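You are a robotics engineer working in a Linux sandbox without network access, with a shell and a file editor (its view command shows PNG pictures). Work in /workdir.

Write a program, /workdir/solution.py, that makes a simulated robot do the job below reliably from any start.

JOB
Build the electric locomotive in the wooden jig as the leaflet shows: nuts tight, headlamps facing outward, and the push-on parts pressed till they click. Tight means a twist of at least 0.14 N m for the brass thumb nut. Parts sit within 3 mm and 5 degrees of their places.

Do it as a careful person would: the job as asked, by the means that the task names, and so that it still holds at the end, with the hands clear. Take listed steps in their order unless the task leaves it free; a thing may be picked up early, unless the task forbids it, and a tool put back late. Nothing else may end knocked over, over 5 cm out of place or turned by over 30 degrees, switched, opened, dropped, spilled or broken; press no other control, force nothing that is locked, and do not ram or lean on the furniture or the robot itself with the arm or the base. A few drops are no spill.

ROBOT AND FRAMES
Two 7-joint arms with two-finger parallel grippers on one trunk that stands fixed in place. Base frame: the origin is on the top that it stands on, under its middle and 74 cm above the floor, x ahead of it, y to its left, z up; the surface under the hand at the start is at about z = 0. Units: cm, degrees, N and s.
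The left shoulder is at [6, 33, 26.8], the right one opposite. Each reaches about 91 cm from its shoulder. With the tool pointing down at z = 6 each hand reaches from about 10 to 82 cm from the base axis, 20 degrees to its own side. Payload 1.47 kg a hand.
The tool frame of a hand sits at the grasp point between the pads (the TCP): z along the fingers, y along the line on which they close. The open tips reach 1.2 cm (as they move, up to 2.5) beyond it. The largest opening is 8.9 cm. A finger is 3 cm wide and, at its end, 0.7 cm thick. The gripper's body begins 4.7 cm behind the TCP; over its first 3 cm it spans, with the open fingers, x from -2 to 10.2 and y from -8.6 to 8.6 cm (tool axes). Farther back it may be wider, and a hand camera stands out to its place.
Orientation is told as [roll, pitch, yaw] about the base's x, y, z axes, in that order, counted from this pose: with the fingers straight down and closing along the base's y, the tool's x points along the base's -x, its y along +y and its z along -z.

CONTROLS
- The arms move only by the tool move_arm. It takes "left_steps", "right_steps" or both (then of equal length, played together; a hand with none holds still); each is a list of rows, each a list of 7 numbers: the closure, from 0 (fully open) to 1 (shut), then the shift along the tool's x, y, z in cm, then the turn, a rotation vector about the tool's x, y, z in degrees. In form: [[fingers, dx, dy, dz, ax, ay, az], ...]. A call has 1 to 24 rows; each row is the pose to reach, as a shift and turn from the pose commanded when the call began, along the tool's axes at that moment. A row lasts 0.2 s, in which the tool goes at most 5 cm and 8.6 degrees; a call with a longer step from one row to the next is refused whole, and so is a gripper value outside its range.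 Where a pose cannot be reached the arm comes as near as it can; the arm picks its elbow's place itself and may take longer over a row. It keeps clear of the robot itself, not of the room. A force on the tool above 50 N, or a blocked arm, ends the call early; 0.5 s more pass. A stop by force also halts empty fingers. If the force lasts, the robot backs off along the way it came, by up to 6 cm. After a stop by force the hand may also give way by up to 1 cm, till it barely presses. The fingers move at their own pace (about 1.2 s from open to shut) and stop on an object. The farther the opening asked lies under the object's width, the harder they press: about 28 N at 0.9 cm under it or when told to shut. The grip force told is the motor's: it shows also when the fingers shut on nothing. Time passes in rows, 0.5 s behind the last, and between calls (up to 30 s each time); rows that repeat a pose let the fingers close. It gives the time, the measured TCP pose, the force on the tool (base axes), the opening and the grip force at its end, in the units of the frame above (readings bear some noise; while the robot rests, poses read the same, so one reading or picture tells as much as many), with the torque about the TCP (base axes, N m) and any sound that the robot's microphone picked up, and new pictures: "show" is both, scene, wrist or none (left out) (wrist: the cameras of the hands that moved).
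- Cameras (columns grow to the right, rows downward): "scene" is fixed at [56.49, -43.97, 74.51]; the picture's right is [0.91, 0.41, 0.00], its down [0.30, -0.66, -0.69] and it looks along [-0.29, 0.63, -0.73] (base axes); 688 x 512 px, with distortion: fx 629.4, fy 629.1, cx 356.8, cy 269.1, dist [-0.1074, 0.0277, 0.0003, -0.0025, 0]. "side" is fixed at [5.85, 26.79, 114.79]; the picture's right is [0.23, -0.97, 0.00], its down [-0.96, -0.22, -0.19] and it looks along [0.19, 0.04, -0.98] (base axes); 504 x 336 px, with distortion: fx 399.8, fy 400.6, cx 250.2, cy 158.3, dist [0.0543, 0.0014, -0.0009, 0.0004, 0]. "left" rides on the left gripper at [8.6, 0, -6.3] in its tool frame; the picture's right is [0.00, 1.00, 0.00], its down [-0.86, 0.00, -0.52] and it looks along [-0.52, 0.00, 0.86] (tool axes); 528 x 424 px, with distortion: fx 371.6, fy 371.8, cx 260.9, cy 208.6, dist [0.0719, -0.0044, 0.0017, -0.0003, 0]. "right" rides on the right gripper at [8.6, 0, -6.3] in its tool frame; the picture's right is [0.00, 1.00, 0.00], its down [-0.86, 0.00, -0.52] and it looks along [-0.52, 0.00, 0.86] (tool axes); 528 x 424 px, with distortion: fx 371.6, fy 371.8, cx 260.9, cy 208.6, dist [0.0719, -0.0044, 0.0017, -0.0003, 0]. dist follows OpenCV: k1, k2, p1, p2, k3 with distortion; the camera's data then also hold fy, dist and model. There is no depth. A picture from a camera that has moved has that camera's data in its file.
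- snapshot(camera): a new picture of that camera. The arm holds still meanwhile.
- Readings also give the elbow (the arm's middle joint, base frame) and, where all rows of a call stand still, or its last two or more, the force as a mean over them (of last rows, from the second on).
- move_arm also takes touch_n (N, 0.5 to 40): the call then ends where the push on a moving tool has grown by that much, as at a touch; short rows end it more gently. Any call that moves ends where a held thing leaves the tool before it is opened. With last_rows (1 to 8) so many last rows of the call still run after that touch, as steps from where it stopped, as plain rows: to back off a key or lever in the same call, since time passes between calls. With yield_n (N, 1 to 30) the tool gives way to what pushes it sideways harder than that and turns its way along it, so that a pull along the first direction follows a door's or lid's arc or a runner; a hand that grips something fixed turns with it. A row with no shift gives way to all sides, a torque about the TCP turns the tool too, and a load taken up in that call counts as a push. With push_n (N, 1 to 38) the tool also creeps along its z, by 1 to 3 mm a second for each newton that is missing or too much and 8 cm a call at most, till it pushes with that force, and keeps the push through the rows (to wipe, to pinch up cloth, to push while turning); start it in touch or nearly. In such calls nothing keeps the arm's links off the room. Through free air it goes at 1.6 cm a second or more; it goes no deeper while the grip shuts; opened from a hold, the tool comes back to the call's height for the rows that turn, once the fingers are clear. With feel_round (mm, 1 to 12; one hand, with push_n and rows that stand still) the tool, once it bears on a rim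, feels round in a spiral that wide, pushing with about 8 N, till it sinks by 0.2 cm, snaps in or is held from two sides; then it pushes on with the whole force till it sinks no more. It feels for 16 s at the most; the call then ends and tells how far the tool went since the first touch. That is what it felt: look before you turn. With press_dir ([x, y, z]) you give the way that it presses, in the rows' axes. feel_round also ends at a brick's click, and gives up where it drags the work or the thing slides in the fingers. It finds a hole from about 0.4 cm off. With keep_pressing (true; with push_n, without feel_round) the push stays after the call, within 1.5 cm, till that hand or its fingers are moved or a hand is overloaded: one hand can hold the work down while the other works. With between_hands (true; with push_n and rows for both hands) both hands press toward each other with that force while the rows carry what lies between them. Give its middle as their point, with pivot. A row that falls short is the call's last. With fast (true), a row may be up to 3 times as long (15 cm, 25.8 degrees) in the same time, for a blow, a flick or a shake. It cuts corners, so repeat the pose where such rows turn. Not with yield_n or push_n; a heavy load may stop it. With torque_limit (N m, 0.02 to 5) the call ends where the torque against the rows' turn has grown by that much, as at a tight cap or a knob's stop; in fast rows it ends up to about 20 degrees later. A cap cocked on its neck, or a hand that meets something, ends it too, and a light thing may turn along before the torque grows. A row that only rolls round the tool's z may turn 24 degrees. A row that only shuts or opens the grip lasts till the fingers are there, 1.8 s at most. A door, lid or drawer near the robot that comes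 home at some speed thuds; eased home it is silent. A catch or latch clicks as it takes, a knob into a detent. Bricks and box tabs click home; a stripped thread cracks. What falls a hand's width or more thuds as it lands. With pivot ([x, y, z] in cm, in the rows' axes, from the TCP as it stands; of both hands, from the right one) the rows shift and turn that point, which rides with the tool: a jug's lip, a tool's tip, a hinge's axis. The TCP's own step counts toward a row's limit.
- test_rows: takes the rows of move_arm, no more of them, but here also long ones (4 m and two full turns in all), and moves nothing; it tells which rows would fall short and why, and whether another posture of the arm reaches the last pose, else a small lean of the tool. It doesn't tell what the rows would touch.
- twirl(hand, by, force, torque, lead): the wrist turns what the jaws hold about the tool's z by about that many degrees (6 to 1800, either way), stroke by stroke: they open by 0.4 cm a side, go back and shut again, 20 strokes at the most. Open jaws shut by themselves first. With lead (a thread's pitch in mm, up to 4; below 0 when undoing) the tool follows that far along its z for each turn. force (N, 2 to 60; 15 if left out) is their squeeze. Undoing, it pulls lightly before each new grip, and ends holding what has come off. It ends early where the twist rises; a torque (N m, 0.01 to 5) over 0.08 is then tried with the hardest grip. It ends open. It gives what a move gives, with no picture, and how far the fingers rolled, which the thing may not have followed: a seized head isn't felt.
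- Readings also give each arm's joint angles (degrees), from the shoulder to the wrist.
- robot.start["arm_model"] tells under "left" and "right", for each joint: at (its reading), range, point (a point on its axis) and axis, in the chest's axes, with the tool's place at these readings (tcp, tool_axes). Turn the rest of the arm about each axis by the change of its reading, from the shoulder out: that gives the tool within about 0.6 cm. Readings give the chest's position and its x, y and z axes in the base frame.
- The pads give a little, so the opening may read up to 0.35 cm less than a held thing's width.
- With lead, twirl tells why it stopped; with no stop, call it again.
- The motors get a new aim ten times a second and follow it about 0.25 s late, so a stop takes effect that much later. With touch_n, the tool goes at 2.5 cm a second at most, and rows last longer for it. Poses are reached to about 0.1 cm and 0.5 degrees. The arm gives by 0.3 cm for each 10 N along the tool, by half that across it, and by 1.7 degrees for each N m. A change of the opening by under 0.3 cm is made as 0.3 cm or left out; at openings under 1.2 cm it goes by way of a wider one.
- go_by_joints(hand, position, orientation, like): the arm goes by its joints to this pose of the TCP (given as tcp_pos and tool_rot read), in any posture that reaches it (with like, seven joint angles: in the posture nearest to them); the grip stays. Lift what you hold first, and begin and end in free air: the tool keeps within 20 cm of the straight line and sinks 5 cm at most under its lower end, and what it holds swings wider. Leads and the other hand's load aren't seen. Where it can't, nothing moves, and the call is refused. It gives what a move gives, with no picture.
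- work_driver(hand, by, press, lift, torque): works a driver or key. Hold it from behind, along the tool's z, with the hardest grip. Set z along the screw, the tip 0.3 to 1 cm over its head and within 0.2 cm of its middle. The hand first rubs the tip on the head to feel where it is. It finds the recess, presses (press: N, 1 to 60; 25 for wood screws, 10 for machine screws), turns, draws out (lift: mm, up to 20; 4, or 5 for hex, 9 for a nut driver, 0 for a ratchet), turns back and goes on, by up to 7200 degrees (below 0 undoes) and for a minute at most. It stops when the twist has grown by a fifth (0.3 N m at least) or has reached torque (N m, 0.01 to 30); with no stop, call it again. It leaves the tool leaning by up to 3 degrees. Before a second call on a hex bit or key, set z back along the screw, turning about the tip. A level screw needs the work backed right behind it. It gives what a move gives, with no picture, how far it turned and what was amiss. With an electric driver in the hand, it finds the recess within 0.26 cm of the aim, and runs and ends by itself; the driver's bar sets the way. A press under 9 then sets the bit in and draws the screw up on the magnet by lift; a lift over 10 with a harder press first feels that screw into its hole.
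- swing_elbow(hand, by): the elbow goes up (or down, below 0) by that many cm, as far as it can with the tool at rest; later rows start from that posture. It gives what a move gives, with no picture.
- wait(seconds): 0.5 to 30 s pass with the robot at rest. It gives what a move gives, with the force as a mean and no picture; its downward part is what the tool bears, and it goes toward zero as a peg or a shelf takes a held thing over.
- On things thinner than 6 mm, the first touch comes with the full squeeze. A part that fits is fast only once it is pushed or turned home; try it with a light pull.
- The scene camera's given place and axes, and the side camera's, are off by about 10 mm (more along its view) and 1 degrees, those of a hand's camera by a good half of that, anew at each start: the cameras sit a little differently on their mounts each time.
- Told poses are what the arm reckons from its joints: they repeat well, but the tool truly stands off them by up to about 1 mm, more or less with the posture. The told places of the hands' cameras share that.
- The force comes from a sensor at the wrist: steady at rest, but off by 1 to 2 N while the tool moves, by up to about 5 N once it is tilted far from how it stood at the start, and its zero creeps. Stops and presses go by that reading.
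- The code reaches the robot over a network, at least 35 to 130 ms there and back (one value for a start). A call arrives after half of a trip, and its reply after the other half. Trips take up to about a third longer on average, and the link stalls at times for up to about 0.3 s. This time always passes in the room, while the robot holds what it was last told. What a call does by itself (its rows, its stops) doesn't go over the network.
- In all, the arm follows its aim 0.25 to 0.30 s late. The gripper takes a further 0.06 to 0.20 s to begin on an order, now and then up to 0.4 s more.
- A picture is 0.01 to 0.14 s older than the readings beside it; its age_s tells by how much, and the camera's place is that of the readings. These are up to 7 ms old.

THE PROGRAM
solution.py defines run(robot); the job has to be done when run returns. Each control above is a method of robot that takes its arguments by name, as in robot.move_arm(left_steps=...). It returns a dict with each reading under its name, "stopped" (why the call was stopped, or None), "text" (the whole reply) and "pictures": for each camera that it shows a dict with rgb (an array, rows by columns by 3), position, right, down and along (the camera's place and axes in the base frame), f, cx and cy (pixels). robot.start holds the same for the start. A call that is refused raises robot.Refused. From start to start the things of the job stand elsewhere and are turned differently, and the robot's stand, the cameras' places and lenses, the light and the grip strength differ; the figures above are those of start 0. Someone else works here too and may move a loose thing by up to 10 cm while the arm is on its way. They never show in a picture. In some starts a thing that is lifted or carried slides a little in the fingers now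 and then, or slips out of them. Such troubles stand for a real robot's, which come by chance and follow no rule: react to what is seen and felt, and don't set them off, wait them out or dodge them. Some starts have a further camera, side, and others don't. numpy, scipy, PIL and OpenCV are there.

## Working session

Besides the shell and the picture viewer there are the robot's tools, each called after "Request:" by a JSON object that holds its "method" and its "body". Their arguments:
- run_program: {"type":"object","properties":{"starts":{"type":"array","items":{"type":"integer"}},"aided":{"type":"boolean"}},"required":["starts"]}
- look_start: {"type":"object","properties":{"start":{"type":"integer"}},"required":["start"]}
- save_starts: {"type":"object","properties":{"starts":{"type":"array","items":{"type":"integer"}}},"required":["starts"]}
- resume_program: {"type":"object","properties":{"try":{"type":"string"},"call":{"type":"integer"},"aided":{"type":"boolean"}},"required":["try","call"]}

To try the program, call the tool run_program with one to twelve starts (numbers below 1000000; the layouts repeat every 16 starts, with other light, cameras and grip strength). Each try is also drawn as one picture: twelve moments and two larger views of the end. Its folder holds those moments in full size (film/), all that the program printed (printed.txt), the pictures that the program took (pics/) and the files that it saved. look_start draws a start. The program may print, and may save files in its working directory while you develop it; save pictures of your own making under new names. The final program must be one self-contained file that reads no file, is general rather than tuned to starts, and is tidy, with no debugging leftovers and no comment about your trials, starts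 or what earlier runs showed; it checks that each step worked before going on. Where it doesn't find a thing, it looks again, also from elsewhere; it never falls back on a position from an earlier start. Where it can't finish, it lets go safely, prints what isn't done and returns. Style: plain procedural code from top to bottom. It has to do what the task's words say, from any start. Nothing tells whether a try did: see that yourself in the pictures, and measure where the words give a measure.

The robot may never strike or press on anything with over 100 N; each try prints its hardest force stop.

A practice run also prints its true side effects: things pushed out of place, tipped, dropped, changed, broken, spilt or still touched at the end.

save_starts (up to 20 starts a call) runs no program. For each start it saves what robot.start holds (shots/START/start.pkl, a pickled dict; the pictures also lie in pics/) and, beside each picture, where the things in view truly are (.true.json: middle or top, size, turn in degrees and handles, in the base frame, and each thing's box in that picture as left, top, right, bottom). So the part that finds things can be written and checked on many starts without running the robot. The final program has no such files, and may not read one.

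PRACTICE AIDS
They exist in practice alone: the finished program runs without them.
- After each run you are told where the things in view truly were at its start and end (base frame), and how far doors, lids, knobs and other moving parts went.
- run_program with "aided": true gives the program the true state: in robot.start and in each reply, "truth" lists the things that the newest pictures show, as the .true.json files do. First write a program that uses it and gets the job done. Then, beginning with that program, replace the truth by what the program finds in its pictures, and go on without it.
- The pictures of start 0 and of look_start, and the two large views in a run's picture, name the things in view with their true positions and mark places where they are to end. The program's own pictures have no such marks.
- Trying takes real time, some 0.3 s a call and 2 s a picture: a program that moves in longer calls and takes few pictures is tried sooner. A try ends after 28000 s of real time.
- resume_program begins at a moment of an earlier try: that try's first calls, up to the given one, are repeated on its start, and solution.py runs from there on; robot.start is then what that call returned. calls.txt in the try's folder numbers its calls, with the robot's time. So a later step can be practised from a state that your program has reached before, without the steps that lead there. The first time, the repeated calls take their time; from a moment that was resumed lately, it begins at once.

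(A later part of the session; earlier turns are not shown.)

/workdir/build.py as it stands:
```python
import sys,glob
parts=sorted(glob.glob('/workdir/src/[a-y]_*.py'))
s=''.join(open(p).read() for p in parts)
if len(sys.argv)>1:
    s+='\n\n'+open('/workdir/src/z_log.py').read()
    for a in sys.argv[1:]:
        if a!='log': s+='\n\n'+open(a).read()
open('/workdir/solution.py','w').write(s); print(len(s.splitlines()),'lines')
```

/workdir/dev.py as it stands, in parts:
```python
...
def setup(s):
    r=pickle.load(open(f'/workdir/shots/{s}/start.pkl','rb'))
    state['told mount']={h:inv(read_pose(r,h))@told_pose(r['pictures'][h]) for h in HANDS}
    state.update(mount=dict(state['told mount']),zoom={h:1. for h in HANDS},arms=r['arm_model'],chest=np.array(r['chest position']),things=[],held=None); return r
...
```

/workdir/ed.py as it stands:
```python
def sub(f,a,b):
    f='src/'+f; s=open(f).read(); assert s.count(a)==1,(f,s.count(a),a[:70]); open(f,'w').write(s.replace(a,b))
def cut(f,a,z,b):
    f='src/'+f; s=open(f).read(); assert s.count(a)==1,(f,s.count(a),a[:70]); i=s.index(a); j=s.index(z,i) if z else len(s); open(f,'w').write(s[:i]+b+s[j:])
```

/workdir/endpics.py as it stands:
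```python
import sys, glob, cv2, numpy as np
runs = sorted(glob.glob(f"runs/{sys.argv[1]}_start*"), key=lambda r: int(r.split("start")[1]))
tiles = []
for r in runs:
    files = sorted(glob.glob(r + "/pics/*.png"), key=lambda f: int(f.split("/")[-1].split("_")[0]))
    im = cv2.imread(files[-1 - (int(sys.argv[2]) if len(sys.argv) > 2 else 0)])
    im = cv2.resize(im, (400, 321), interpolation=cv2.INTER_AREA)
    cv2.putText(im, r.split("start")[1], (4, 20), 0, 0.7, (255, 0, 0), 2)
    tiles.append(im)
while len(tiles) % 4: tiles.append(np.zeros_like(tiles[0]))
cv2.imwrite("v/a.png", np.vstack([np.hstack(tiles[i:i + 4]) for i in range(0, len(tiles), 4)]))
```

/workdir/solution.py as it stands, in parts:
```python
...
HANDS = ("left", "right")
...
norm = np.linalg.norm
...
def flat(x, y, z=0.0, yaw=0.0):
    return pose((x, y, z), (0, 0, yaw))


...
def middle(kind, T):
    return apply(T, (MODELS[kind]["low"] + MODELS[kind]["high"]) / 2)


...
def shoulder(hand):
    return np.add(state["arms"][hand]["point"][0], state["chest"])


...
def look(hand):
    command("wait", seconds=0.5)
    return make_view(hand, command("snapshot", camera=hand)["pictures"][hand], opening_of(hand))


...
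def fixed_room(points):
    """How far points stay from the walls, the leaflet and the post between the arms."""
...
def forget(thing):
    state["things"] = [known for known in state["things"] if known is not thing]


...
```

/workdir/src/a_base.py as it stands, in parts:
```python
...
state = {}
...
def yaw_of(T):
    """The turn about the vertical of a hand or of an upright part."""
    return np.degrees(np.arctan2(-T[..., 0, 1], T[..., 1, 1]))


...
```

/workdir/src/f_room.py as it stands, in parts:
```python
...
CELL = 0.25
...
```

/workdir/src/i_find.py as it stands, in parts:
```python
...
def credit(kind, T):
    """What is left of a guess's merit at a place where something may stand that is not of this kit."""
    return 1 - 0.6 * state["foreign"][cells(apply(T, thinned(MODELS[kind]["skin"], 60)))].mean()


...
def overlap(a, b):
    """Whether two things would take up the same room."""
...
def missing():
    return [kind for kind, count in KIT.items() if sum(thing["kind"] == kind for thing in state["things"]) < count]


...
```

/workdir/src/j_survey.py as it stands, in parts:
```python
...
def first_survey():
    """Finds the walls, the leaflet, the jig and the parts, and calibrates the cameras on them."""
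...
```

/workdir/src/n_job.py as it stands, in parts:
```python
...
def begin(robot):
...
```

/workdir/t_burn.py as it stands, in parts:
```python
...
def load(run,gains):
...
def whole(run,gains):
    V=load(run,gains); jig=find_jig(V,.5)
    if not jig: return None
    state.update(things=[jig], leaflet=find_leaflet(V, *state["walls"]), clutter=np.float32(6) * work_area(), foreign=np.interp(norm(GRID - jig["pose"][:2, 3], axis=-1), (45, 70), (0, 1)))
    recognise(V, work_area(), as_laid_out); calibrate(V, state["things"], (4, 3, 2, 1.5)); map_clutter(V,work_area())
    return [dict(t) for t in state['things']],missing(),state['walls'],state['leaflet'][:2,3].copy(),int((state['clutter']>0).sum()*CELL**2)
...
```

View /workdir/v/a.png

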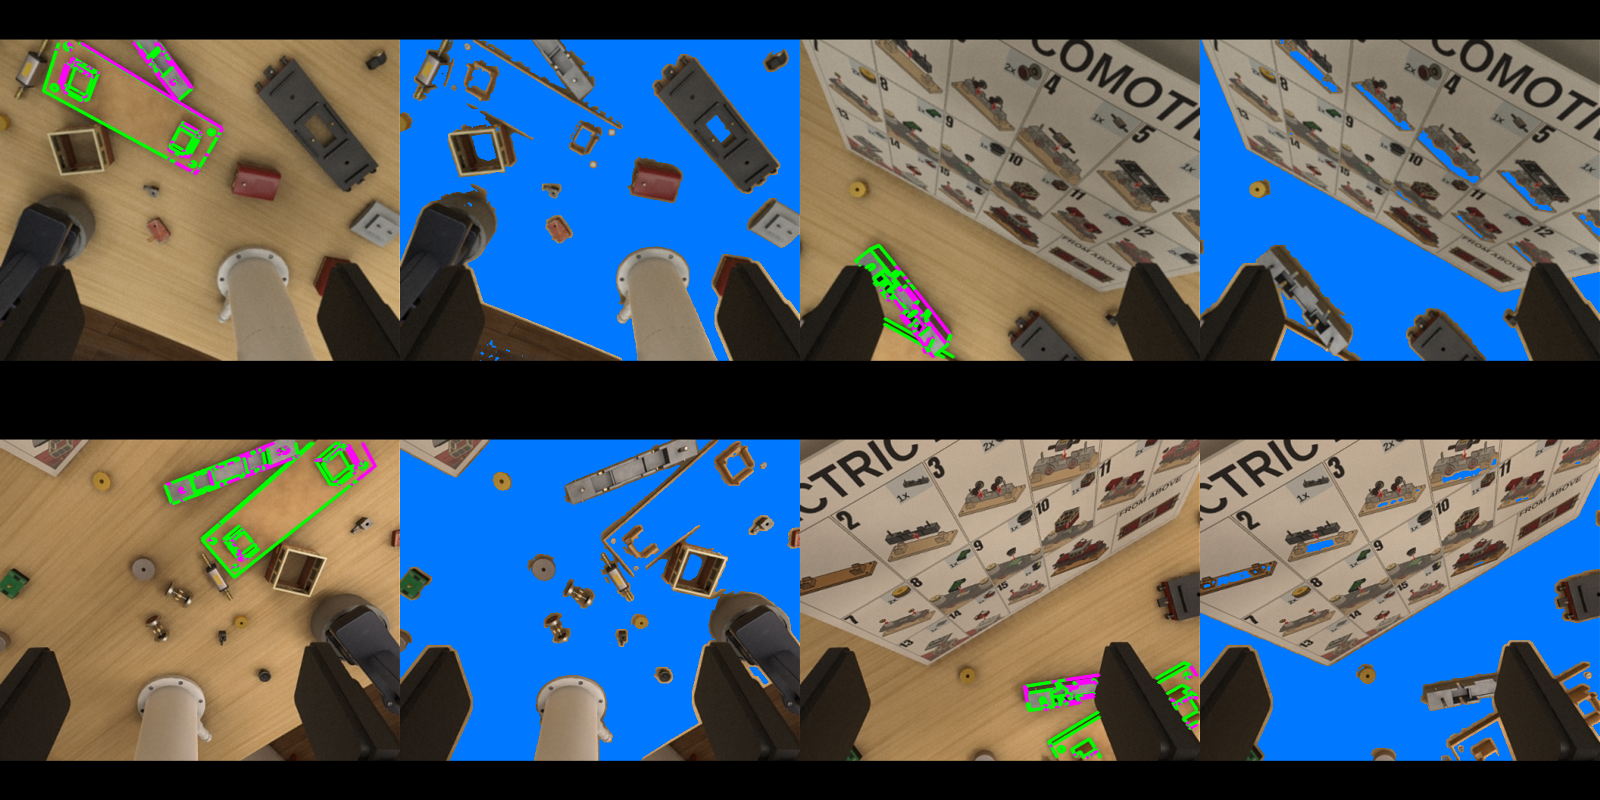

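```bash
cd /workdir; sed -n 190,259p src/j_t_lost.py; sed -n 1,75p src/l_handle.py
```

```text
    T = T if T[2, 2] > 0 else T @ over
    ring, strengths = np.insert(arc(0, 0, 0.76, 0, 350, 36), 2, 1.0, 1), []
    for view in views:
        near = ring[ring[:, :2] @ unit(apply(inv(T), camera(view)[:3, 3])[:2]) > 0.4]
        along, reach = unit(np.cross(UP, near)) @ T[:3, :3].T, 0.12 * pixels_per_cm(view, T[:3, 3])
        strengths.append(np.median(edge_offsets(view, apply(T, near), along, reach)[1]))
    return T @ over if np.median(strengths) > 0.03 else T


def make_out(thing, views):
    """How a part lies that is near its supposed place: at rest on the table, or else perched on something."""
    kind, place, solids = thing["kind"], middle(thing["kind"], thing["pose"]), surroundings(thing)
    views, heights = [against_the_known(view, solids) for view in views], supports(solids[:-1])
    patches_near = odd_patches(kind, views, place, 3 + extent(kind).max() / 2)[:3]
    free = best_of([weighed(kind, thing["pose"], views, ANYHOW, solids, heights)]
                   + [best_perch(kind, patch, views, solids, heights) for patch in patches_near])
    places = np.vstack([place, middle(kind, free["pose"]) + lattice(*[(0, -0.5, 0.5)] * 2, [0])])
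    poses = [T for turn in any_way_up(kind) for T, _ in likely_poses(kind, resting(kind, turn), places, views)]
    at_rest = best_of(weighed(kind, T, views, ON_THE_TABLE, solids, heights) for T in poses)
    leaning = hand_room(free["pose"][None], MODELS[kind]["edge"], obstacles(thing, clutter=0), -9)[0] < 0.5
    shift = norm(middle(kind, free["pose"]) - middle(kind, at_rest["pose"]))
    differ = shift > 0.3 or norm(attitude(kind, free["pose"]) - attitude(kind, at_rest["pose"])) > 0.12
    perched = differ and at_rest["merit"] < (0.92 if leaning else 0.8) * free["merit"]
    guess = dict(free if perched else at_rest, perched=perched, on_seat=False)
    return dict(guess, pose=nut_as_it_lies(guess["pose"], views)) if kind == "nut" else guess


def look_closely(thing, least=DOUBTFUL):
    """Makes sure of a part that may have come to lie in any way, or forgets it. Returns whether it is there."""
    kind, place = thing["kind"], middle(thing["kind"], thing["pose"])
    views = views_round(place, np.array([21, 26, 32]) + extent(kind).max() / 2, (0, 15, -15, 30))
    if len(views) < 2:
        return True
    thing.update(on_a_seat(kind, views, thing["pose"][:3, 3], 3) or make_out(thing, views), roomy=False)
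    thing["astray"] = thing["perched"] or thing["pose"][2, 2] < 0.9
    if thing["merit"] < least:
        forget(thing)
    map_clutter(views, work_area() & (norm(GRID - place[:2], axis=-1) < 6 + extent(kind).max() / 2))
    return thing["merit"] >= least


def update_map(views, where, least=SURE):
    """Forgets the parts that have left their places, finds the missing ones and enters the rest as clutter."""
    for thing in loose():
        if where[cells(thing["pose"][:3, 3])]:
            cover(views, surroundings(thing))
            shown = best_views(views, apply(thing["pose"], thinned(MODELS[thing["kind"]]["skin"], 60)))
            if shown and likeness(thing["kind"], thing["pose"][None], shown, 200)[0] < -0.1:
                forget(thing)
    count = len(state["things"])
    recognise(views, where, any_way_up)
    map_clutter(views, where)
    for thing in state["things"][count:]:
        look_closely(thing, least)


def search(kind, place, least):
    """Looks round a place for a missing part: at its seats, on the table and on whatever stands there."""
    views = views_round(place * [1, 1, 0], (36, 42), (15, 30, 0, -15))
    if views:
        state["things"] += filter(None, [on_a_seat(kind, views, place, 18)])
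        update_map(views, work_area() & (norm(GRID - place[:2], axis=-1) < 18), least)
    if len(views) > 1 and kind in missing():
        solids = surroundings()
        views, heights = [against_the_known(view, solids) for view in views], supports(solids[:-1])
        found = [best_perch(kind, patch, views, solids, heights) for patch in odd_patches(kind, views, place, 18)[:8]]
        for guess in sorted(found, key=lambda guess: -guess["merit"])[:3]:
            if guess["merit"] > 0.6 * least and kind in missing():
                state["things"].append(guess)
                look_closely(guess, least)


# ---------------------------------------------------------------- taking a part and putting it down

# Where a part that has slid in the fingers is looked for: shifts along the tool's x and z, and a turn between the pads.
SLIDES = ((0, 0, 0), (0, 0.35, 0), (0, 0.8, 0), (-0.35, 0, 0), (0, 0.1, 8), (0, 0.1, -8), (0, 0.3, 17), (0, 0.3, -17))
UNSEEN = 0.6  # the match that a held part is given while too little of it shows


def creep(hand, goal, step=0.3, touch=3.0):
    """Moves slowly, no farther than to a touch. Returns whether it got there."""
    glide(hand, goal, step, touch_n=touch)
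    return norm(hand_pose(hand)[:3, 3] - goal[:3, 3]) < 0.3


def backed_off(T, height):
    """A hand pose higher up: straight above, or back along the fingers where they are close to the foot of an arm."""
    tips = apply(T, (0, 0, tip_depth(0)))
    if min(norm((tips - shoulder(hand))[:2]) for hand in HANDS) > 12:
        return raised(T, height)
    return T @ flat(0, 0, max(height, 4) / T[2, 2])


def rise(hand, height):
    if "force" in str(glide(hand, backed_off(hand_pose(hand), height), step=1.0)["stopped"]):
        raise Trouble(f"the {hand} hand is caught")


def lift_off(height):
    """Lifts the held part gently. One that something holds fast is left where it is."""
    hand, thing = state["held"]["hand"], state["held"]["thing"]
    start = hand_pose(hand)
    if not creep(hand, raised(start, 1.5), 0.15, 3.5):
        creep(hand, start, 0.15)
        let_go(held_pose(), 0.6, 5.0)
        raise Trouble(f"something holds the {thing['kind']} fast")
    rise(hand, height - 1.5)


def nearest_likeness(kind, T, wanted):
    """The pose in which a part looks as it does in T and that is turned most like another."""
    if kind in ROUND:
        turn = (inv(T) @ wanted)[:2, :2]
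        return T @ flat(0, 0, 0, np.degrees(np.arctan2(turn[1, 0] - turn[0, 1], turn.trace())))
    return max(likenesses(kind, T), key=lambda P: (P[:3, :3] * wanted[:3, :3]).sum())


def offset(kind, A, B):
    """How far apart two poses of a part are, in cm and in degrees."""
    return norm(middle(kind, A) - middle(kind, B)), norm(gap(A, nearest_likeness(kind, B, A))[3:])


def relocate(thing, view):
    """Fits a loose part anew near its last place. Returns whether it is there."""
    kind, T = thing["kind"], thing["pose"]
    cover([view], surroundings(thing))
    here = middle(kind, T) * [1, 1, 0]
    rests = [pose(-here) @ T]
    if kind == "lamp" and abs(T[2, 1]) > 0.9:
        rests.append(resting(kind, (-90 * np.sign(T[2, 1]), 0, 0)))
    places = here + lattice(*[(0, -0.7, 0.7)] * 2, [0])
    poses = [T] + [P for rest in rests for P, _ in likely_poses(kind, rest, places, [view])]
    best = max((judged(kind, P, [view]) for P in poses), key=lambda guess: guess["merit"])
    if best["merit"] > 0.22:
        thing["pose"] = nearest_likeness(kind, best["pose"], T)
    return best["merit"] > 0.22


def touch_up(thing, view):
    """Fits a perched part anew, from where it was seen before. Returns whether it is there."""
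    if by_the_jig(thing["pose"][:3, 3], 16, 9):
        sight_assembly([view], assembly()[0])
    spread = (0.15, 0.15, 0.03, 1, 1, 1)
    change, match = refine(solids_of([thing]), [view], spread, (8, 5, 3, 2, 1.2), surroundings(thing))
    thing["pose"] = change @ thing["pose"]
```

```bash
cd /workdir; for n in 043 050 061 115; do cut -c1-170 runs/036_start65/pics/${n}_left.json; echo; done; python -c "
import cv2,numpy as np
cv2.imwrite('v/a.png',np.hstack([cv2.imread(f'runs/036_start65/pics/{n}_left.png') for n in ('050','061','115')]))"; sed -n 50,62p src/f_room.py; cat runs/032_start49/calls.txt | awk 'NR>30&&NR<60{printf "%s:%s:%s ",$1,$2,substr($4,1,4)}'
```

```text
{"position": [33.02, 35.91, 41.96], "right": [-0.9399, 0.3416, -0.0002], "down": [0.3188, 0.877, 0.3595], "along": [0.123, 0.3377, -0.9332], "f": 371.6, "cx": 260.9, "cy"

{"position": [46.54, 57.04, 41.8], "right": [0.5755, -0.8179, -0.0014], "down": [-0.8127, -0.572, 0.1112], "along": [-0.0917, -0.0629, -0.9939], "f": 371.6, "cx": 260.9, 

{"position": [-21.38, 9.47, 30.76], "right": [0.5907, 0.8069, 0.0003], "down": [0.6518, -0.4774, 0.5893], "along": [0.4756, -0.3479, -0.808], "f": 371.6, "cx": 260.9, "cy

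{"position": [-21.44, 9.48, 30.82], "right": [0.5923, 0.8057, -0.0026], "down": [0.6505, -0.4764, 0.5915], "along": [0.4753, -0.352, -0.8063], "f": 371.6, "cx": 260.9, "c

    x, y, z = np.moveaxis(points, -1, 0)
    far, left = state["walls"]
    stand = MODELS["leaflet"]
    leaflet = (apply(inv(state["leaflet"]), points) @ stand["normals"].T - stand["levels"]).max(-1) - 0.5
    foot = np.maximum(np.hypot(np.clip(np.abs(x) - 2.5, 0, None), y) - 6.5, z - 11)
    return np.minimum.reduce([far - x, left - y, leaflet, np.hypot(x, y) - 2.5, foot])


def room(layers, size, points):
    """How far points stay from all obstacles, as far as the layers tell."""
    cleared = (points[..., 2, None] > layers[cells(points, size)]).sum(-1)
    return np.minimum(np.maximum(cleared - 1, 0.1 * (cleared > 0)) * size, fixed_room(points).clip(0))

31:37.7:go_b 32:38.8:wait 33:38.8:snap 34:42.4:go_b 35:43.4:wait 36:43.5:snap 37:45.3:move 38:50.1:go_b 39:51.1:go_b 40:52.6:go_b 41:53.6:wait 42:53.7:snap 43:85.3:go_b 44:87.8:go_b 45:90.3:move 46:91.3:wait 47:91.4:snap 48:93.0:move 49:94.2:go_b 50:97.7:move 51:99.1:move 52:100.2:wait 53:100.3:snap 54:101.5:move 55:103.0:go_b 56:104.0:wait 57:104.1:snap 58:105.7:move 59:108.1:move 
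```

View /workdir/v/a.png

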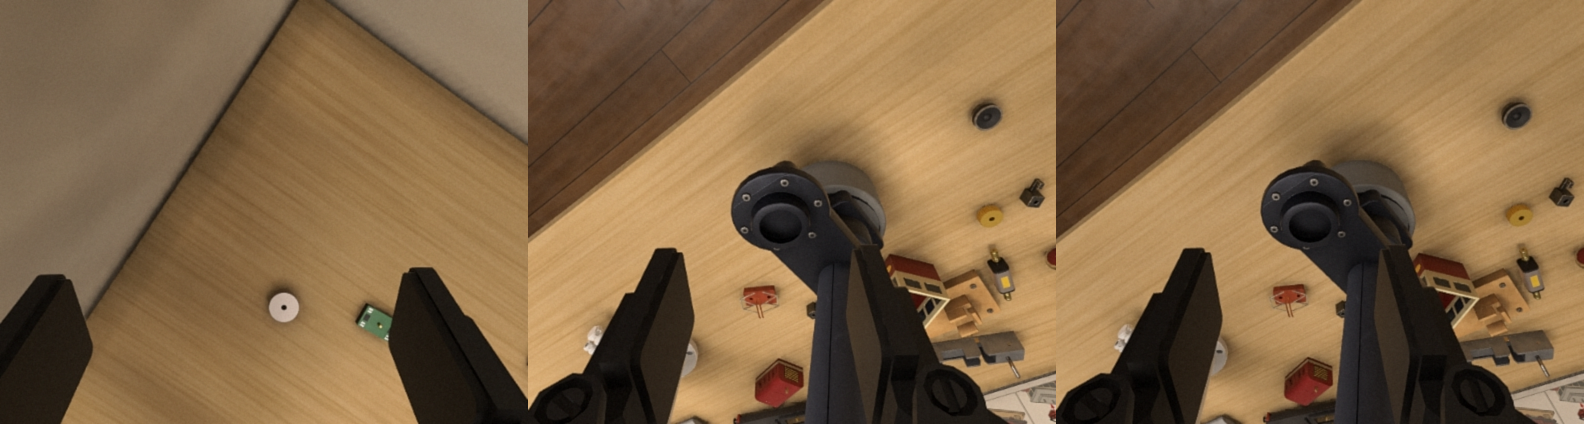

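```bash
cd /workdir; cat > x_s2.py <<'E'
_g=guesses
def guesses(patch,*a):
    r=_g(patch,*a)
    if len(patch)*CELL**2>15 and -12<patch[:,1].mean()<12: print('patch',patch.mean(0)[:2].round(1),round(len(patch)*CELL**2),[(g['kind'],round(float(g['merit']),2),g['pose'][:2,3].round(1).tolist(),round(float(yaw_of(g['pose']))),[k['kind'] for k in state['things'] if overlap(g,k)]) for g in sorted(r,key=lambda g:-g['merit'])[:3]])
    return r
def run(robot):
    begin(robot); first_survey()
    print([(t['kind'],round(float(t.get('merit',1)),2),t['pose'][:2,3].round(1).tolist()) for t in state['things'] if t['kind'] in ('jig','chassis') or t['merit']<.35],missing())
E
python build.py log x_s2.py; grep -n "^SURE\|^DOUBTFUL\|SURE, DOUBTFUL =" src/*.py; grep -n "def views_round" -A24 src/j_t_lost.py; grep -n "def pick_up" -A32 src/l_handle.py; grep -n "def setbacks_with" -A6 src/k_plan.py
```

```text
2755 lines
src/j_t_lost.py:6:SURE, DOUBTFUL = 0.42, 0.27  # the merits at which a part counts as found
160:def views_round(place, distances, tilts):
161-    """Pictures of a place from three sides, with the nearer hand."""
162-    hand = min(HANDS, key=lambda hand: norm(place[:2] - shoulder(hand)[:2]))
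163-    park(other(hand))
164-    set_fingers(hand, WIDEST)
165-    views, facing = [], bearing_of(hand, pose(place)) + 180 + state["dice"].uniform(-20, 20)
166-    for turn in (0, 75, -75, 35, -35, 110, -110):
167-        poses = [looking_at(hand, place, distance, facing + turn, tilt) for tilt in tilts for distance in distances]
168-        if len(views) < 3 and travel_to_any(hand, poses):
169-            views.append(look(hand))
170-    return [in_line_with_the_jig(view) if by_the_jig(place, 16, 9) else view for view in views]
171-
172-
173-def on_a_seat(kind, views, place, radius):
174-    """A part that views show in or just over one of its open seats near a place. None if there is none."""
175-    found = []
176-    for seat in (seat_pose(kind, seat) for seat in open_seats(kind)):
177-        for height in np.arange(0, min(STEPS[kind][3], 2.7), 0.25) if norm((seat[:3, 3] - place)[:2]) < radius else []:
178-            T = raised(seat, height)
179-            change, match = refine([(kind, T)], views, IN_A_SEAT, (3, 2, 1.5, 1.2), solids_of(assembly()), 600, T)
180-            shown = np.mean([in_sight(view, apply(T, thinned(MODELS[kind]["skin"], 60)), ()) for view in views])
181-            found.append(dict(kind=kind, pose=change @ T, merit=match * (shown > 0.4), perched=True, on_seat=True))
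182-    return best_of(found) if best_of(found)["merit"] > SURE else None
183-
184-
162:def pick_up(move):
163-    """Takes a part as planned. Returns False if a blocked way or a close look calls for a new plan."""
164-    hand, thing = move["hand"], move["thing"]
165-    kind, thing["pose"] = thing["kind"], move["start"]
166-    park(other(hand))
167-    if not travel_to_any(hand, viewpoints(hand, thing, thing["pose"] @ move["grip"])):
168-        state["setbacks"] += [move, move]
169-        return False
170-    set_fingers(hand, np.clip(move["width"] + 1.4, 5.0, WIDEST))
171-    if not (touch_up if thing.get("perched") else relocate)(thing, look(hand)):
172-        raise Trouble(f"the {kind} is not where it was")
173-    if norm(gap(move["start"], thing["pose"]) * [1, 1, 1, 0.08, 0.08, 0.08]) > 1.0:
174-        return False
175-    grasp = thing["pose"] @ move["grip"]
176-    set_fingers(hand, roomy_opening(grasp, move["width"], thing))
177-    seen_from = hand_pose(hand)
178-    travel(hand, backed_off(grasp, 4.0))
179-    if move["goal"] is not None and not find_way(hand, raised(move["goal"] @ move["grip"], 7.5), obstacles(thing)):
180-        state["setbacks"] += [move, move]
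181-        travel(hand, seen_from)
182-        return False
183-    if not creep(hand, grasp):
184-        raise Trouble(f"the fingers met something on their way to the {kind}")
185-    (pinch if move["goal"] is None else take)(hand, thing, move["width"])
186-    if not thing.get("perched"):
187-        rise(hand, 2.0)
188-    elif not thing.get("on_seat"):
189-        lift_off(2.0)
190-    return True
191-
192-
193-def let_go(place, spare, height):
194-    held, state["held"] = state["held"], None
177:def setbacks_with(thing):
178-    """The moves that went wrong with a part in its present place."""
179-    return [move for move in state["setbacks"]
180-            if move["thing"]["kind"] == thing["kind"] and norm(move["start"][:3, 3] - thing["pose"][:3, 3]) < 2]
181-
182-
183-def setback_costs(thing, grips):
```

Request:
{"method": "run_program", "body": {"starts": [65]}}

```text
start 65: the program ran to its end; ended at 56 s after 42 calls; force stops 0; side effects: none; picture: runs/037_start65/film.png
truly, at the start (base frame, cm): cast chassis block middle [30.4, 0.0, 2.8], turned -111.0 degrees; red driving wheelset middle [21.7, 16.8, 1.4], turned -74.0 degrees; red driving wheelset middle [19.6, 23.5, 1.4], turned -105.0 degrees; twin-worm motor middle [19.9, 10.5, 1.0], turned 171.0 degrees; black footplate middle [32.2, -26.5, 1.1], turned -105.0 degrees; round ballast disc middle [35.0, 44.8, 0.7], turned 159.0 degrees; round ballast disc middle [28.3, 18.1, 0.7], turned 54.0 degrees; locomotive cab middle [14.1, 1.0, 2.6], turned 125.0 degrees; red bonnet middle [21.6, -22.8, 2.0], turned 108.0 degrees; red bonnet middle [13.6, -44.6, 2.0], turned -161.0 degrees; hook coupling middle [12.2, -9.7, 0.8], turned 97.0 degrees; hook coupling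 middle [10.7, 16.9, 0.8], turned 136.0 degrees; brass thumb nut middle [11.1, 12.5, 0.6], turned 86.0 degrees; brass thumb nut middle [40.5, 13.7, 0.6], turned -41.0 degrees; green decoder board middle [39.4, 34.8, 0.9], turned -174.0 degrees; small loudspeaker middle [0.0, 15.9, 0.7], turned 30.0 degrees
truly, at the end (base frame, cm): cast chassis block middle [30.4, 0.0, 2.8], turned -111.0 degrees; red driving wheelset middle [21.7, 16.8, 1.4], turned -74.0 degrees; red driving wheelset middle [19.6, 23.5, 1.4], turned -105.0 degrees; twin-worm motor middle [19.9, 10.5, 1.0], turned 171.0 degrees; black footplate middle [32.2, -26.5, 1.1], turned -105.0 degrees; round ballast disc middle [35.0, 44.8, 0.7], turned 159.0 degrees; round ballast disc middle [28.3, 18.1, 0.7], turned 54.0 degrees; locomotive cab middle [14.1, 1.0, 2.6], turned 125.0 degrees; red bonnet middle [21.6, -22.8, 2.0], turned 108.0 degrees; red bonnet middle [13.6, -44.6, 2.0], turned -161.0 degrees; hook coupling middle [12.2, -9.7, 0.8], turned 97.0 degrees; hook coupling middle [10.7, 16.9, 0.8], turned 136.0 degrees; brass thumb nut middle [11.1, 12.5, 0.6], turned 86.0 degrees; brass thumb nut middle [40.5, 13.7, 0.6], turned -41.0 degrees; green decoder board middle [39.4, 34.8, 0.9], turned -174.0 degrees; small loudspeaker middle [0.0, 15.9, 0.7], turned 30.0 degrees
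patch [-6.   1.5] 39 [('chassis', 0.15, [-5.7, -2.7], 172, []), ('disc', 0.09, [-5.4, -2.4], 0, [])]
patch [13.3  0.7] 32 [('cab', 0.6, [14.1, 1.0], 126, []), ('cab', 0.37, [14.1, 0.8], 35, [])]
patch [30.1 -0.5] 50 [('chassis', 0.33, [30.3, 0.0], 67, []), ('disc', 0.11, [29.9, -0.2], -2, [])]
[('jig', 1.0, [22.0, -3.0]), ('chassis', 0.33, [30.5, 0.0])] []
```

```bash
cd /workdir; cat > e1.py <<'E'
exec(open('ed.py').read())
sub('i_find.py','''    """What is left of a guess's merit at a place where something may stand that is not of this kit."""
    return 1 -''','''    """What is left of a guess's merit where the robot itself stands, or maybe something that is not of this kit."""
    place = middle(kind, T)
    if fixed_room(place) < -0.5 or min(norm((place - shoulder(hand))[:2]) for hand in HANDS) < 6:
        return 0.0
    return 1 -''')
sub('l_handle.py','''    if not (touch_up if thing.get("perched") else relocate)(thing, look(hand)):
        raise Trouble''','''    there = (touch_up if thing.get("perched") else relocate)(thing, look(hand))
    thing["misses"] = 0 if there else thing.get("misses", 0) + 1
    if thing["misses"] > 1:
        forget(thing)
    if not there:
        raise Trouble''')
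E
python e1.py; grep -n "credit(" src/[a-y]*.py | cut -c1-160; cat > t2.py <<'E'
exec(open('t_burn.py').read().split("if __name__")[0])
for run in sys.argv[1:]:
    r=whole(run,{}); print(run,r[1],min((round(float(t['merit']),2),t['kind']) for t in r[0][1:]),[credit('chassis',flat(x,y)) for x,y in((-5.7,-2.7),(-7,-3),(3,-34),(30,0))],flush=True)
E
cat > t1.py <<'E'
exec(open('dev.py').read()); import gzip
setup(60); worst=[]
for run in sorted(glob.glob('runs/02[45]_start*')+glob.glob('runs/031_start*')):
    st=pickle.load(gzip.open(sorted(glob.glob(f'{run}/ck_*'))[0])); state.update(st)
    for t in st['things'][1:]:
        p=middle(t['kind'],t['pose']); worst.append((round(float(fixed_room(p)),1),round(float(min(norm((p-shoulder(h))[:2]) for h in HANDS)),1),t['kind'],run[-2:]))
print(sorted(worst)[:4],sorted(worst,key=lambda w:w[1])[:3])
E
export OMP_NUM_THREADS=1 OPENBLAS_NUM_THREADS=1; (python t2.py 036_start65 036_start68 > o0 2>&1 & python t1.py > o1 2>&1; wait); cat o0 o1; python build.py; awk 'length>120' solution.py | wc -l; diff old/solution_final_b.py solution.py; cp solution.py old/solution_final_c.py
```

```text
src/i_find.py:127:def credit(kind, T):
src/i_find.py:200:        guess["merit"] *= credit(kind, T) * (1 if T[2, 2] > 0.9 or kind == "lamp" else 0.85)
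src/j_t_lost.py:117:    guess = dict(kind=kind, pose=T, merit=match * np.sqrt(min(1, colour / 0.5)) * min(1, shown / 0.6) * credit(kind, T))
036_start65 [] (0.33, 'pantograph') [0.0, 0.0, 0.0, np.float64(1.0)]
036_start68 [] (0.35, 'wheelset') [0.0, 0.0, 0.0, np.float64(1.0)]
[(2.1, 29.6, 'coupling', '29'), (2.2, 30.0, 'coupling', '45'), (3.2, 57.1, 'coupling', '36'), (3.3, 37.0, 'lamp', '33')] [(23.5, 10.1, 'lamp', '36'), (27.3, 10.8, 'disc', '37'), (27.6, 11.4, 'disc', '38')]
2649 lines
0
1230c1230,1233
<     """What is left of a guess's merit at a place where something may stand that is not of this kit."""
---
>     """What is left of a guess's merit where the robot itself stands, or maybe something that is not of this kit."""
>     place = middle(kind, T)
>     if fixed_room(place) < -0.5 or min(norm((place - shoulder(hand))[:2]) for hand in HANDS) < 6:
>         return 0.0
2221c2224,2228
<     if not (touch_up if thing.get("perched") else relocate)(thing, look(hand)):
---
>     there = (touch_up if thing.get("perched") else relocate)(thing, look(hand))
>     thing["misses"] = 0 if there else thing.get("misses", 0) + 1
>     if thing["misses"] > 1:
>         forget(thing)
>     if not there:
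```

Request:
{"method": "run_program", "body": {"starts": [72,73,75,76,81]}}

```text
start 72: the program ran to its end; ended at 1824 s after 925 calls; force stops 0; side effects: none; picture: runs/038_start72/film.png
truly, at the start (base frame, cm): cast chassis block middle [45.1, 15.6, 2.8], turned 88.0 degrees; red driving wheelset middle [20.1, 14.9, 1.4], turned -91.0 degrees; red driving wheelset middle [18.3, 26.7, 1.4], turned -86.0 degrees; twin-worm motor middle [38.0, 20.8, 1.0], turned 71.0 degrees; black footplate middle [45.1, -9.7, 1.1], turned -105.0 degrees; round ballast disc middle [57.0, 42.4, 0.7], turned -177.0 degrees; round ballast disc middle [63.8, 27.6, 0.7], turned -38.0 degrees; locomotive cab middle [24.3, 0.0, 2.6], turned -14.0 degrees; red bonnet middle [33.0, -30.6, 2.0], turned -61.0 degrees; red bonnet middle [45.9, -34.0, 2.0], turned -67.0 degrees; hook coupling middle [32.1, 27.2, 0.8], turned -165.0 degrees; hook coupling middle [52.0, 32.9, 0.8], turned 126.0 degrees; brass thumb nut middle [30.3, 44.8, 0.6], turned -112.0 degrees; brass thumb nut middle [20.6, 36.9, 0.6], turned 27.0 degrees; green decoder board middle [27.1, 18.8, 0.9], turned 73.0 degrees; small loudspeaker middle [34.8, 35.7, 0.7], turned -65.0 degrees
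truly, at the end (base frame, cm): cast chassis block middle [32.0, 2.0, 5.4], turned 90.0 degrees; red driving wheelset middle [32.0, 5.6, 3.7], turned 90.0 degrees; red driving wheelset middle [32.0, -1.6, 3.7], turned -90.0 degrees; twin-worm motor middle [32.0, 2.1, 4.8], turned 91.0 degrees; black footplate middle [32.0, 2.0, 5.2], turned -90.0 degrees; round ballast disc middle [32.0, -4.3, 6.4], turned -91.0 degrees; locomotive cab middle [32.0, 2.0, 8.3], turned -90.0 degrees; red bonnet middle [32.0, -4.1, 7.6], turned -90.0 degrees; red bonnet middle [31.9, 8.1, 7.6], turned 90.0 degrees; hook coupling middle [31.9, 13.2, 5.3], turned 91.0 degrees; hook coupling middle [32.0, -9.3, 5.3], turned -89.0 degrees; brass thumb nut middle [32.0, -4.4, 7.6], turned 106.0 degrees; brass thumb nut middle [32.0, 8.4, 7.6], turned -153.0 degrees; green decoder board middle [32.0, 2.0, 6.6], turned -90.0 degrees; small loudspeaker middle [32.0, 2.0, 7.4], turned -163.0 degrees; grey cab roof middle [32.0, 2.0, 11.7], turned -90.0 degrees
Trying again, as the fingers did not get the nut as they should.
The locomotive is built.

start 73: the program ran to its end; ended at 1753 s after 903 calls; force stops 0; side effects: none; picture: runs/038_start73/film.png
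truly, at the start (base frame, cm): cast chassis block middle [10.3, 57.4, 2.8], turned -39.0 degrees; red driving wheelset middle [25.2, 64.0, 1.4], turned -87.0 degrees; red driving wheelset middle [17.2, 70.7, 1.4], turned -77.0 degrees; twin-worm motor middle [64.5, 83.4, 1.0], turned -85.0 degrees; black footplate middle [39.5, 38.8, 1.1], turned -110.0 degrees; round ballast disc middle [40.1, 89.0, 0.7], turned 44.0 degrees; round ballast disc middle [61.8, 71.8, 0.7], turned -37.0 degrees; locomotive cab middle [41.0, 58.3, 2.6], turned -73.0 degrees; red bonnet middle [22.2, 6.7, 2.0], turned 178.0 degrees; red bonnet middle [33.4, 13.3, 2.0], turned -38.0 degrees; hook coupling middle [23.9, 46.6, 0.8], turned 57.0 degrees; hook coupling middle [40.0, 75.6, 0.8], turned 130.0 degrees; brass thumb nut middle [53.5, 80.4, 0.6], turned -67.0 degrees; brass thumb nut middle [46.2, 67.8, 0.6], turned -162.0 degrees; green decoder board middle [40.3, 68.8, 0.9], turned 162.0 degrees; small loudspeaker middle [27.1, 58.5, 0.7], turned -113.0 degrees
truly, at the end (base frame, cm): cast chassis block middle [31.9, 52.0, 5.4], turned 90.0 degrees; twin-worm motor middle [31.9, 52.1, 4.8], turned 90.0 degrees; black footplate middle [31.9, 52.0, 5.2], turned 90.0 degrees; round ballast disc middle [32.0, 45.6, 6.4], turned 44.0 degrees; locomotive cab middle [31.9, 52.0, 8.3], turned -90.0 degrees; red bonnet middle [31.9, 45.9, 7.6], turned -90.0 degrees; red bonnet middle [31.9, 58.1, 7.6], turned 90.0 degrees; hook coupling middle [31.8, 40.7, 5.3], turned -90.0 degrees; hook coupling middle [32.0, 63.2, 5.3], turned 89.0 degrees; brass thumb nut middle [31.9, 45.6, 7.6], turned 74.0 degrees; brass thumb nut middle [31.9, 58.4, 7.6], turned -133.0 degrees; green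 decoder board middle [31.9, 52.0, 6.6], turned 90.0 degrees; grey cab roof middle [31.9, 52.0, 11.7], turned 90.0 degrees; roof pantograph middle [31.9, 52.0, 13.7], turned -90.0 degrees; black headlamp middle [31.9, 60.0, 9.9], turned 90.0 degrees; black headlamp middle [31.8, 44.0, 9.9], turned -90.0 degrees
The locomotive is built.

start 75: the program ran to its end; ended at 1711 s after 869 calls; force stops 0; side effects: none; picture: runs/038_start75/film.png
truly, at the start (base frame, cm): cast chassis block middle [20.8, 15.9, 2.8], turned 114.0 degrees; red driving wheelset middle [35.2, 16.0, 1.4], turned -119.0 degrees; red driving wheelset middle [25.8, 28.7, 1.4], turned -96.0 degrees; twin-worm motor middle [15.7, 40.0, 1.0], turned -160.0 degrees; black footplate middle [17.7, -22.4, 1.1], turned 98.0 degrees; round ballast disc middle [31.8, 41.5, 0.7], turned -73.0 degrees; round ballast disc middle [41.7, 41.9, 0.7], turned -166.0 degrees; locomotive cab middle [44.1, -15.7, 2.6], turned 31.0 degrees; red bonnet middle [28.0, -14.9, 2.0], turned 46.0 degrees; red bonnet middle [30.1, -40.5, 2.0], turned 20.0 degrees; hook coupling middle [46.8, 31.1, 0.8], turned 50.0 degrees; hook coupling middle [28.8, 21.4, 0.8], turned 145.0 degrees; brass thumb nut middle [47.3, -2.1, 0.6], turned 22.0 degrees; brass thumb nut middle [47.4, 21.0, 0.6], turned 97.0 degrees; green decoder board middle [40.6, 8.7, 0.9], turned -124.0 degrees; small loudspeaker middle [41.4, 1.9, 0.7], turned -16.0 degrees
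truly, at the end (base frame, cm): cast chassis block middle [32.0, 2.0, 5.4], turned -90.0 degrees; red driving wheelset middle [32.0, 5.6, 3.7], turned -90.0 degrees; red driving wheelset middle [31.9, -1.7, 3.7], turned -90.0 degrees; twin-worm motor middle [32.0, 1.9, 4.8], turned -90.0 degrees; black footplate middle [32.0, 2.0, 5.2], turned -90.0 degrees; round ballast disc middle [32.0, 8.3, 6.4], turned -71.0 degrees; round ballast disc middle [32.0, -4.4, 6.4], turned 17.0 degrees; locomotive cab middle [32.0, 2.0, 8.3], turned 90.0 degrees; red bonnet middle [31.9, 8.1, 7.6], turned 90.0 degrees; red bonnet middle [32.0, -4.2, 7.6], turned -90.0 degrees; hook coupling middle [32.0, -9.3, 5.3], turned -90.0 degrees; hook coupling middle [31.9, 13.2, 5.3], turned 89.0 degrees; brass thumb nut middle [32.0, -4.4, 7.6], turned 108.0 degrees; brass thumb nut middle [32.0, 8.4, 7.6], turned 179.0 degrees; green decoder board middle [32.0, 2.0, 6.6], turned 90.0 degrees; grey cab roof middle [32.0, 2.0, 11.7], turned 90.0 degrees
The locomotive is built.

start 76: the program ran to its end; ended at 1979 s after 972 calls; force stops 0; side effects: none; picture: runs/038_start76/film.png
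truly, at the start (base frame, cm): cast chassis block middle [42.5, 14.0, 2.8], turned 131.0 degrees; red driving wheelset middle [17.7, 29.0, 1.4], turned -80.0 degrees; red driving wheelset middle [23.8, 25.0, 1.4], turned -80.0 degrees; twin-worm motor middle [42.9, 49.6, 1.0], turned 1.0 degrees; black footplate middle [40.2, -5.3, 1.1], turned -173.0 degrees; round ballast disc middle [59.4, 39.3, 0.7], turned 113.0 degrees; round ballast disc middle [11.6, 46.9, 0.7], turned -123.0 degrees; locomotive cab middle [45.6, -22.4, 2.6], turned -130.0 degrees; red bonnet middle [22.7, -6.7, 2.0], turned -148.0 degrees; red bonnet middle [34.5, -34.2, 2.0], turned 108.0 degrees; hook coupling middle [25.1, 12.4, 0.8], turned -44.0 degrees; hook coupling middle [46.2, 27.6, 0.8], turned 5.0 degrees; brass thumb nut middle [36.1, 24.8, 0.6], turned -168.0 degrees; brass thumb nut middle [24.2, 36.9, 0.6], turned -37.0 degrees; green decoder board middle [38.5, 32.2, 0.9], turned -110.0 degrees; small loudspeaker middle [21.0, 15.9, 0.7], turned -83.0 degrees
truly, at the end (base frame, cm): cast chassis block middle [32.0, 12.0, 5.4], turned 90.0 degrees; red driving wheelset middle [31.9, 8.4, 3.7], turned -90.0 degrees; red driving wheelset middle [32.0, 15.6, 3.7], turned -90.0 degrees; twin-worm motor middle [31.9, 12.0, 4.8], turned -90.0 degrees; black footplate middle [32.0, 12.0, 5.2], turned -90.0 degrees; round ballast disc middle [31.9, 5.7, 6.4], turned 103.0 degrees; round ballast disc middle [31.9, 18.4, 6.4], turned 67.0 degrees; locomotive cab middle [32.0, 12.0, 8.3], turned -90.0 degrees; red bonnet middle [31.9, 5.9, 7.6], turned -90.0 degrees; red bonnet middle [32.0, 18.0, 7.6], turned 90.0 degrees; hook coupling middle [31.9, 23.3, 5.3], turned 91.0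 degrees; hook coupling middle [31.9, 0.7, 5.3], turned -90.0 degrees; brass thumb nut middle [32.0, 18.4, 7.6], turned 159.0 degrees; brass thumb nut middle [32.0, 5.6, 7.6], turned -37.0 degrees; green decoder board middle [32.0, 12.0, 6.6], turned -90.0 degrees; small loudspeaker middle [32.0, 12.0, 7.4], turned 26.0 degrees
Trying again, as the bonnet is not where it was.
The locomotive is built.

start 81: the program ran to its end; ended at 2024 s after 1011 calls; force stops 0; side effects: none; picture: runs/038_start81/film.png
truly, at the start (base frame, cm): cast chassis block middle [30.4, 0.0, 2.8], turned -111.0 degrees; red driving wheelset middle [21.7, 16.8, 1.4], turned -74.0 degrees; red driving wheelset middle [19.6, 23.5, 1.4], turned -105.0 degrees; twin-worm motor middle [19.9, 10.5, 1.0], turned 171.0 degrees; black footplate middle [32.2, -26.5, 1.1], turned -105.0 degrees; round ballast disc middle [35.0, 44.8, 0.7], turned 159.0 degrees; round ballast disc middle [28.3, 18.1, 0.7], turned 54.0 degrees; locomotive cab middle [14.1, 1.0, 2.6], turned 125.0 degrees; red bonnet middle [21.6, -22.8, 2.0], turned 108.0 degrees; red bonnet middle [13.6, -44.6, 2.0], turned -161.0 degrees; hook coupling middle [12.2, -9.7, 0.8], turned 97.0 degrees; hook coupling middle [10.7, 16.9, 0.8], turned 136.0 degrees; brass thumb nut middle [11.1, 12.5, 0.6], turned 86.0 degrees; brass thumb nut middle [40.5, 13.7, 0.6], turned -41.0 degrees; green decoder board middle [39.4, 34.8, 0.9], turned -174.0 degrees; small loudspeaker middle [0.0, 15.9, 0.7], turned 30.0 degrees
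truly, at the end (base frame, cm): cast chassis block middle [22.0, -3.0, 5.4], turned 90.0 degrees; red driving wheelset middle [21.9, 0.5, 3.7], turned 90.0 degrees; red driving wheelset middle [22.0, -6.7, 3.7], turned -90.0 degrees; twin-worm motor middle [22.0, -3.0, 4.8], turned -90.0 degrees; black footplate middle [22.0, -3.1, 5.2], turned -90.0 degrees; round ballast disc middle [22.0, -9.4, 6.4], turned -10.0 degrees; round ballast disc middle [21.9, 3.3, 6.4], turned -89.0 degrees; locomotive cab middle [22.0, -3.1, 8.3], turned -90.0 degrees; red bonnet middle [22.0, 3.0, 7.6], turned 90.0 degrees; red bonnet middle [22.0, -9.2, 7.6], turned -90.0 degrees; hook coupling middle [22.0, 8.2, 5.3], turned 90.0 degrees; hook coupling middle [22.0, -14.4, 5.3], turned -91.0 degrees; brass thumb nut middle [22.0, -9.4, 7.6], turned -126.0 degrees; green decoder board middle [22.0, -3.1, 6.6], turned -90.0 degrees; small loudspeaker middle [22.0, -3.1, 7.4], turned -125.0 degrees; grey cab roof middle [22.0, -3.1, 11.7], turned 90.0 degrees
Trying again, as the left arm stopped on its way.
The locomotive is built.
```

```bash
cd /workdir; for r in runs/03[2358]_start* runs/036_start*; do echo ${r#runs/} $(stat -c %y $r/pics/009_right.png $r/film.png 2>/dev/null | cut -c12-16); done | paste - - - -; python endpics.py 038; cmp solution.py old/solution_final_c.py && echo same
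```

```text
032_start48 00:00 00:00	032_start49 00:00 00:00	032_start50 00:00 00:00	032_start51 00:00 00:00
032_start52 00:00 00:00	032_start53 00:00 00:00	032_start54 00:00 00:00	032_start55 00:00 00:00
033_start56 00:00 00:00	033_start57 00:00 00:00	033_start58 00:00 00:00	033_start59 00:00 00:00
033_start60 00:00 00:00	033_start61 00:00 00:00	033_start62 00:00 00:00	033_start63 00:00 00:00
035_start50 00:00 00:00	035_start57 00:00 00:00	035_start60 00:00 00:00	038_start72 00:00 00:00
038_start73 00:00 00:00	038_start75 00:00 00:00	038_start76 00:00 00:00	038_start81 00:00 00:00
036_start64 00:00 00:00	036_start65 00:00 00:00	036_start66 00:00 00:00	036_start67 00:00 00:00
036_start68 00:00 00:00	036_start69 00:00 00:00	036_start70 00:00 00:00	036_start71 00:00 00:00
same
```

View /workdir/v/a.png

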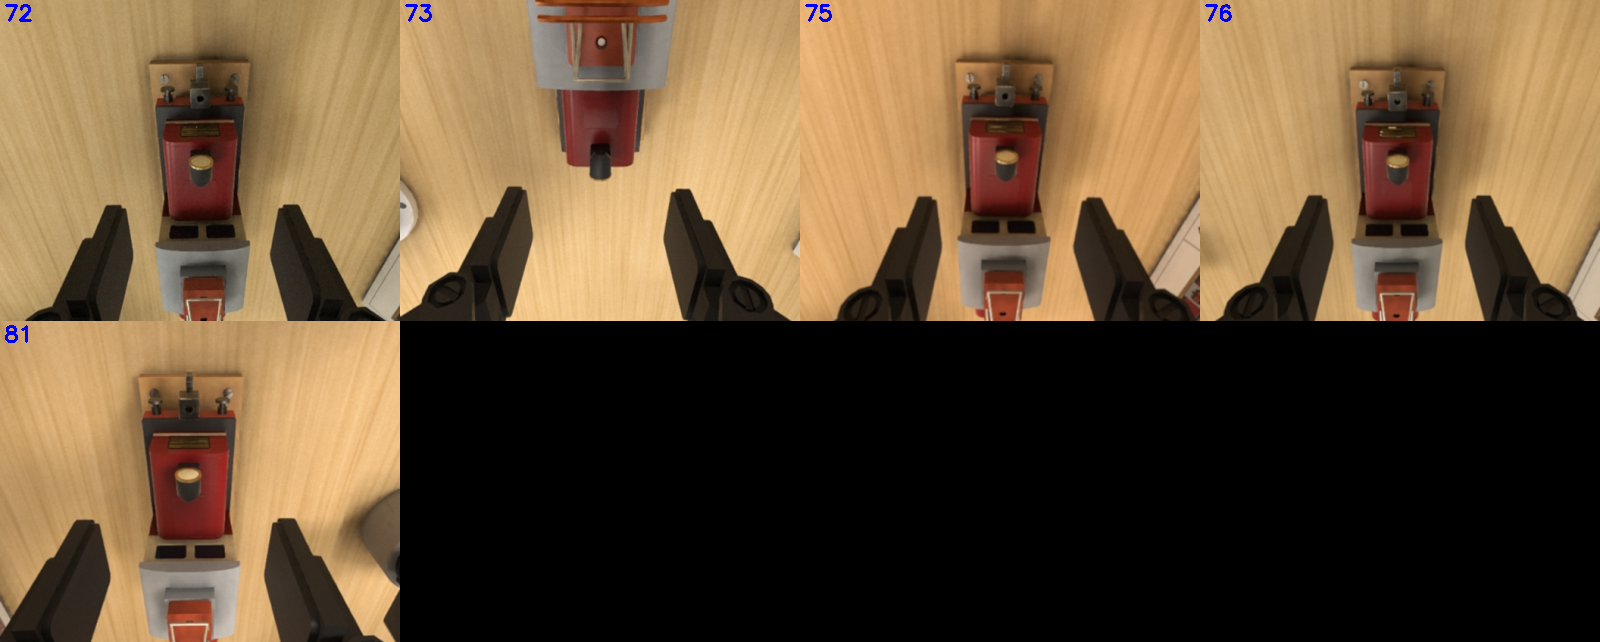

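```bash
cd /workdir && cmp solution.py old/solution_final_c.py && echo identical && python3 -m py_compile solution.py && echo compiles && wc -l solution.py && grep -nE "open\(|pickle|np\.load|imread|imwrite|truth" solution.py | head
```

```text
identical
compiles
2649 solution.py
```

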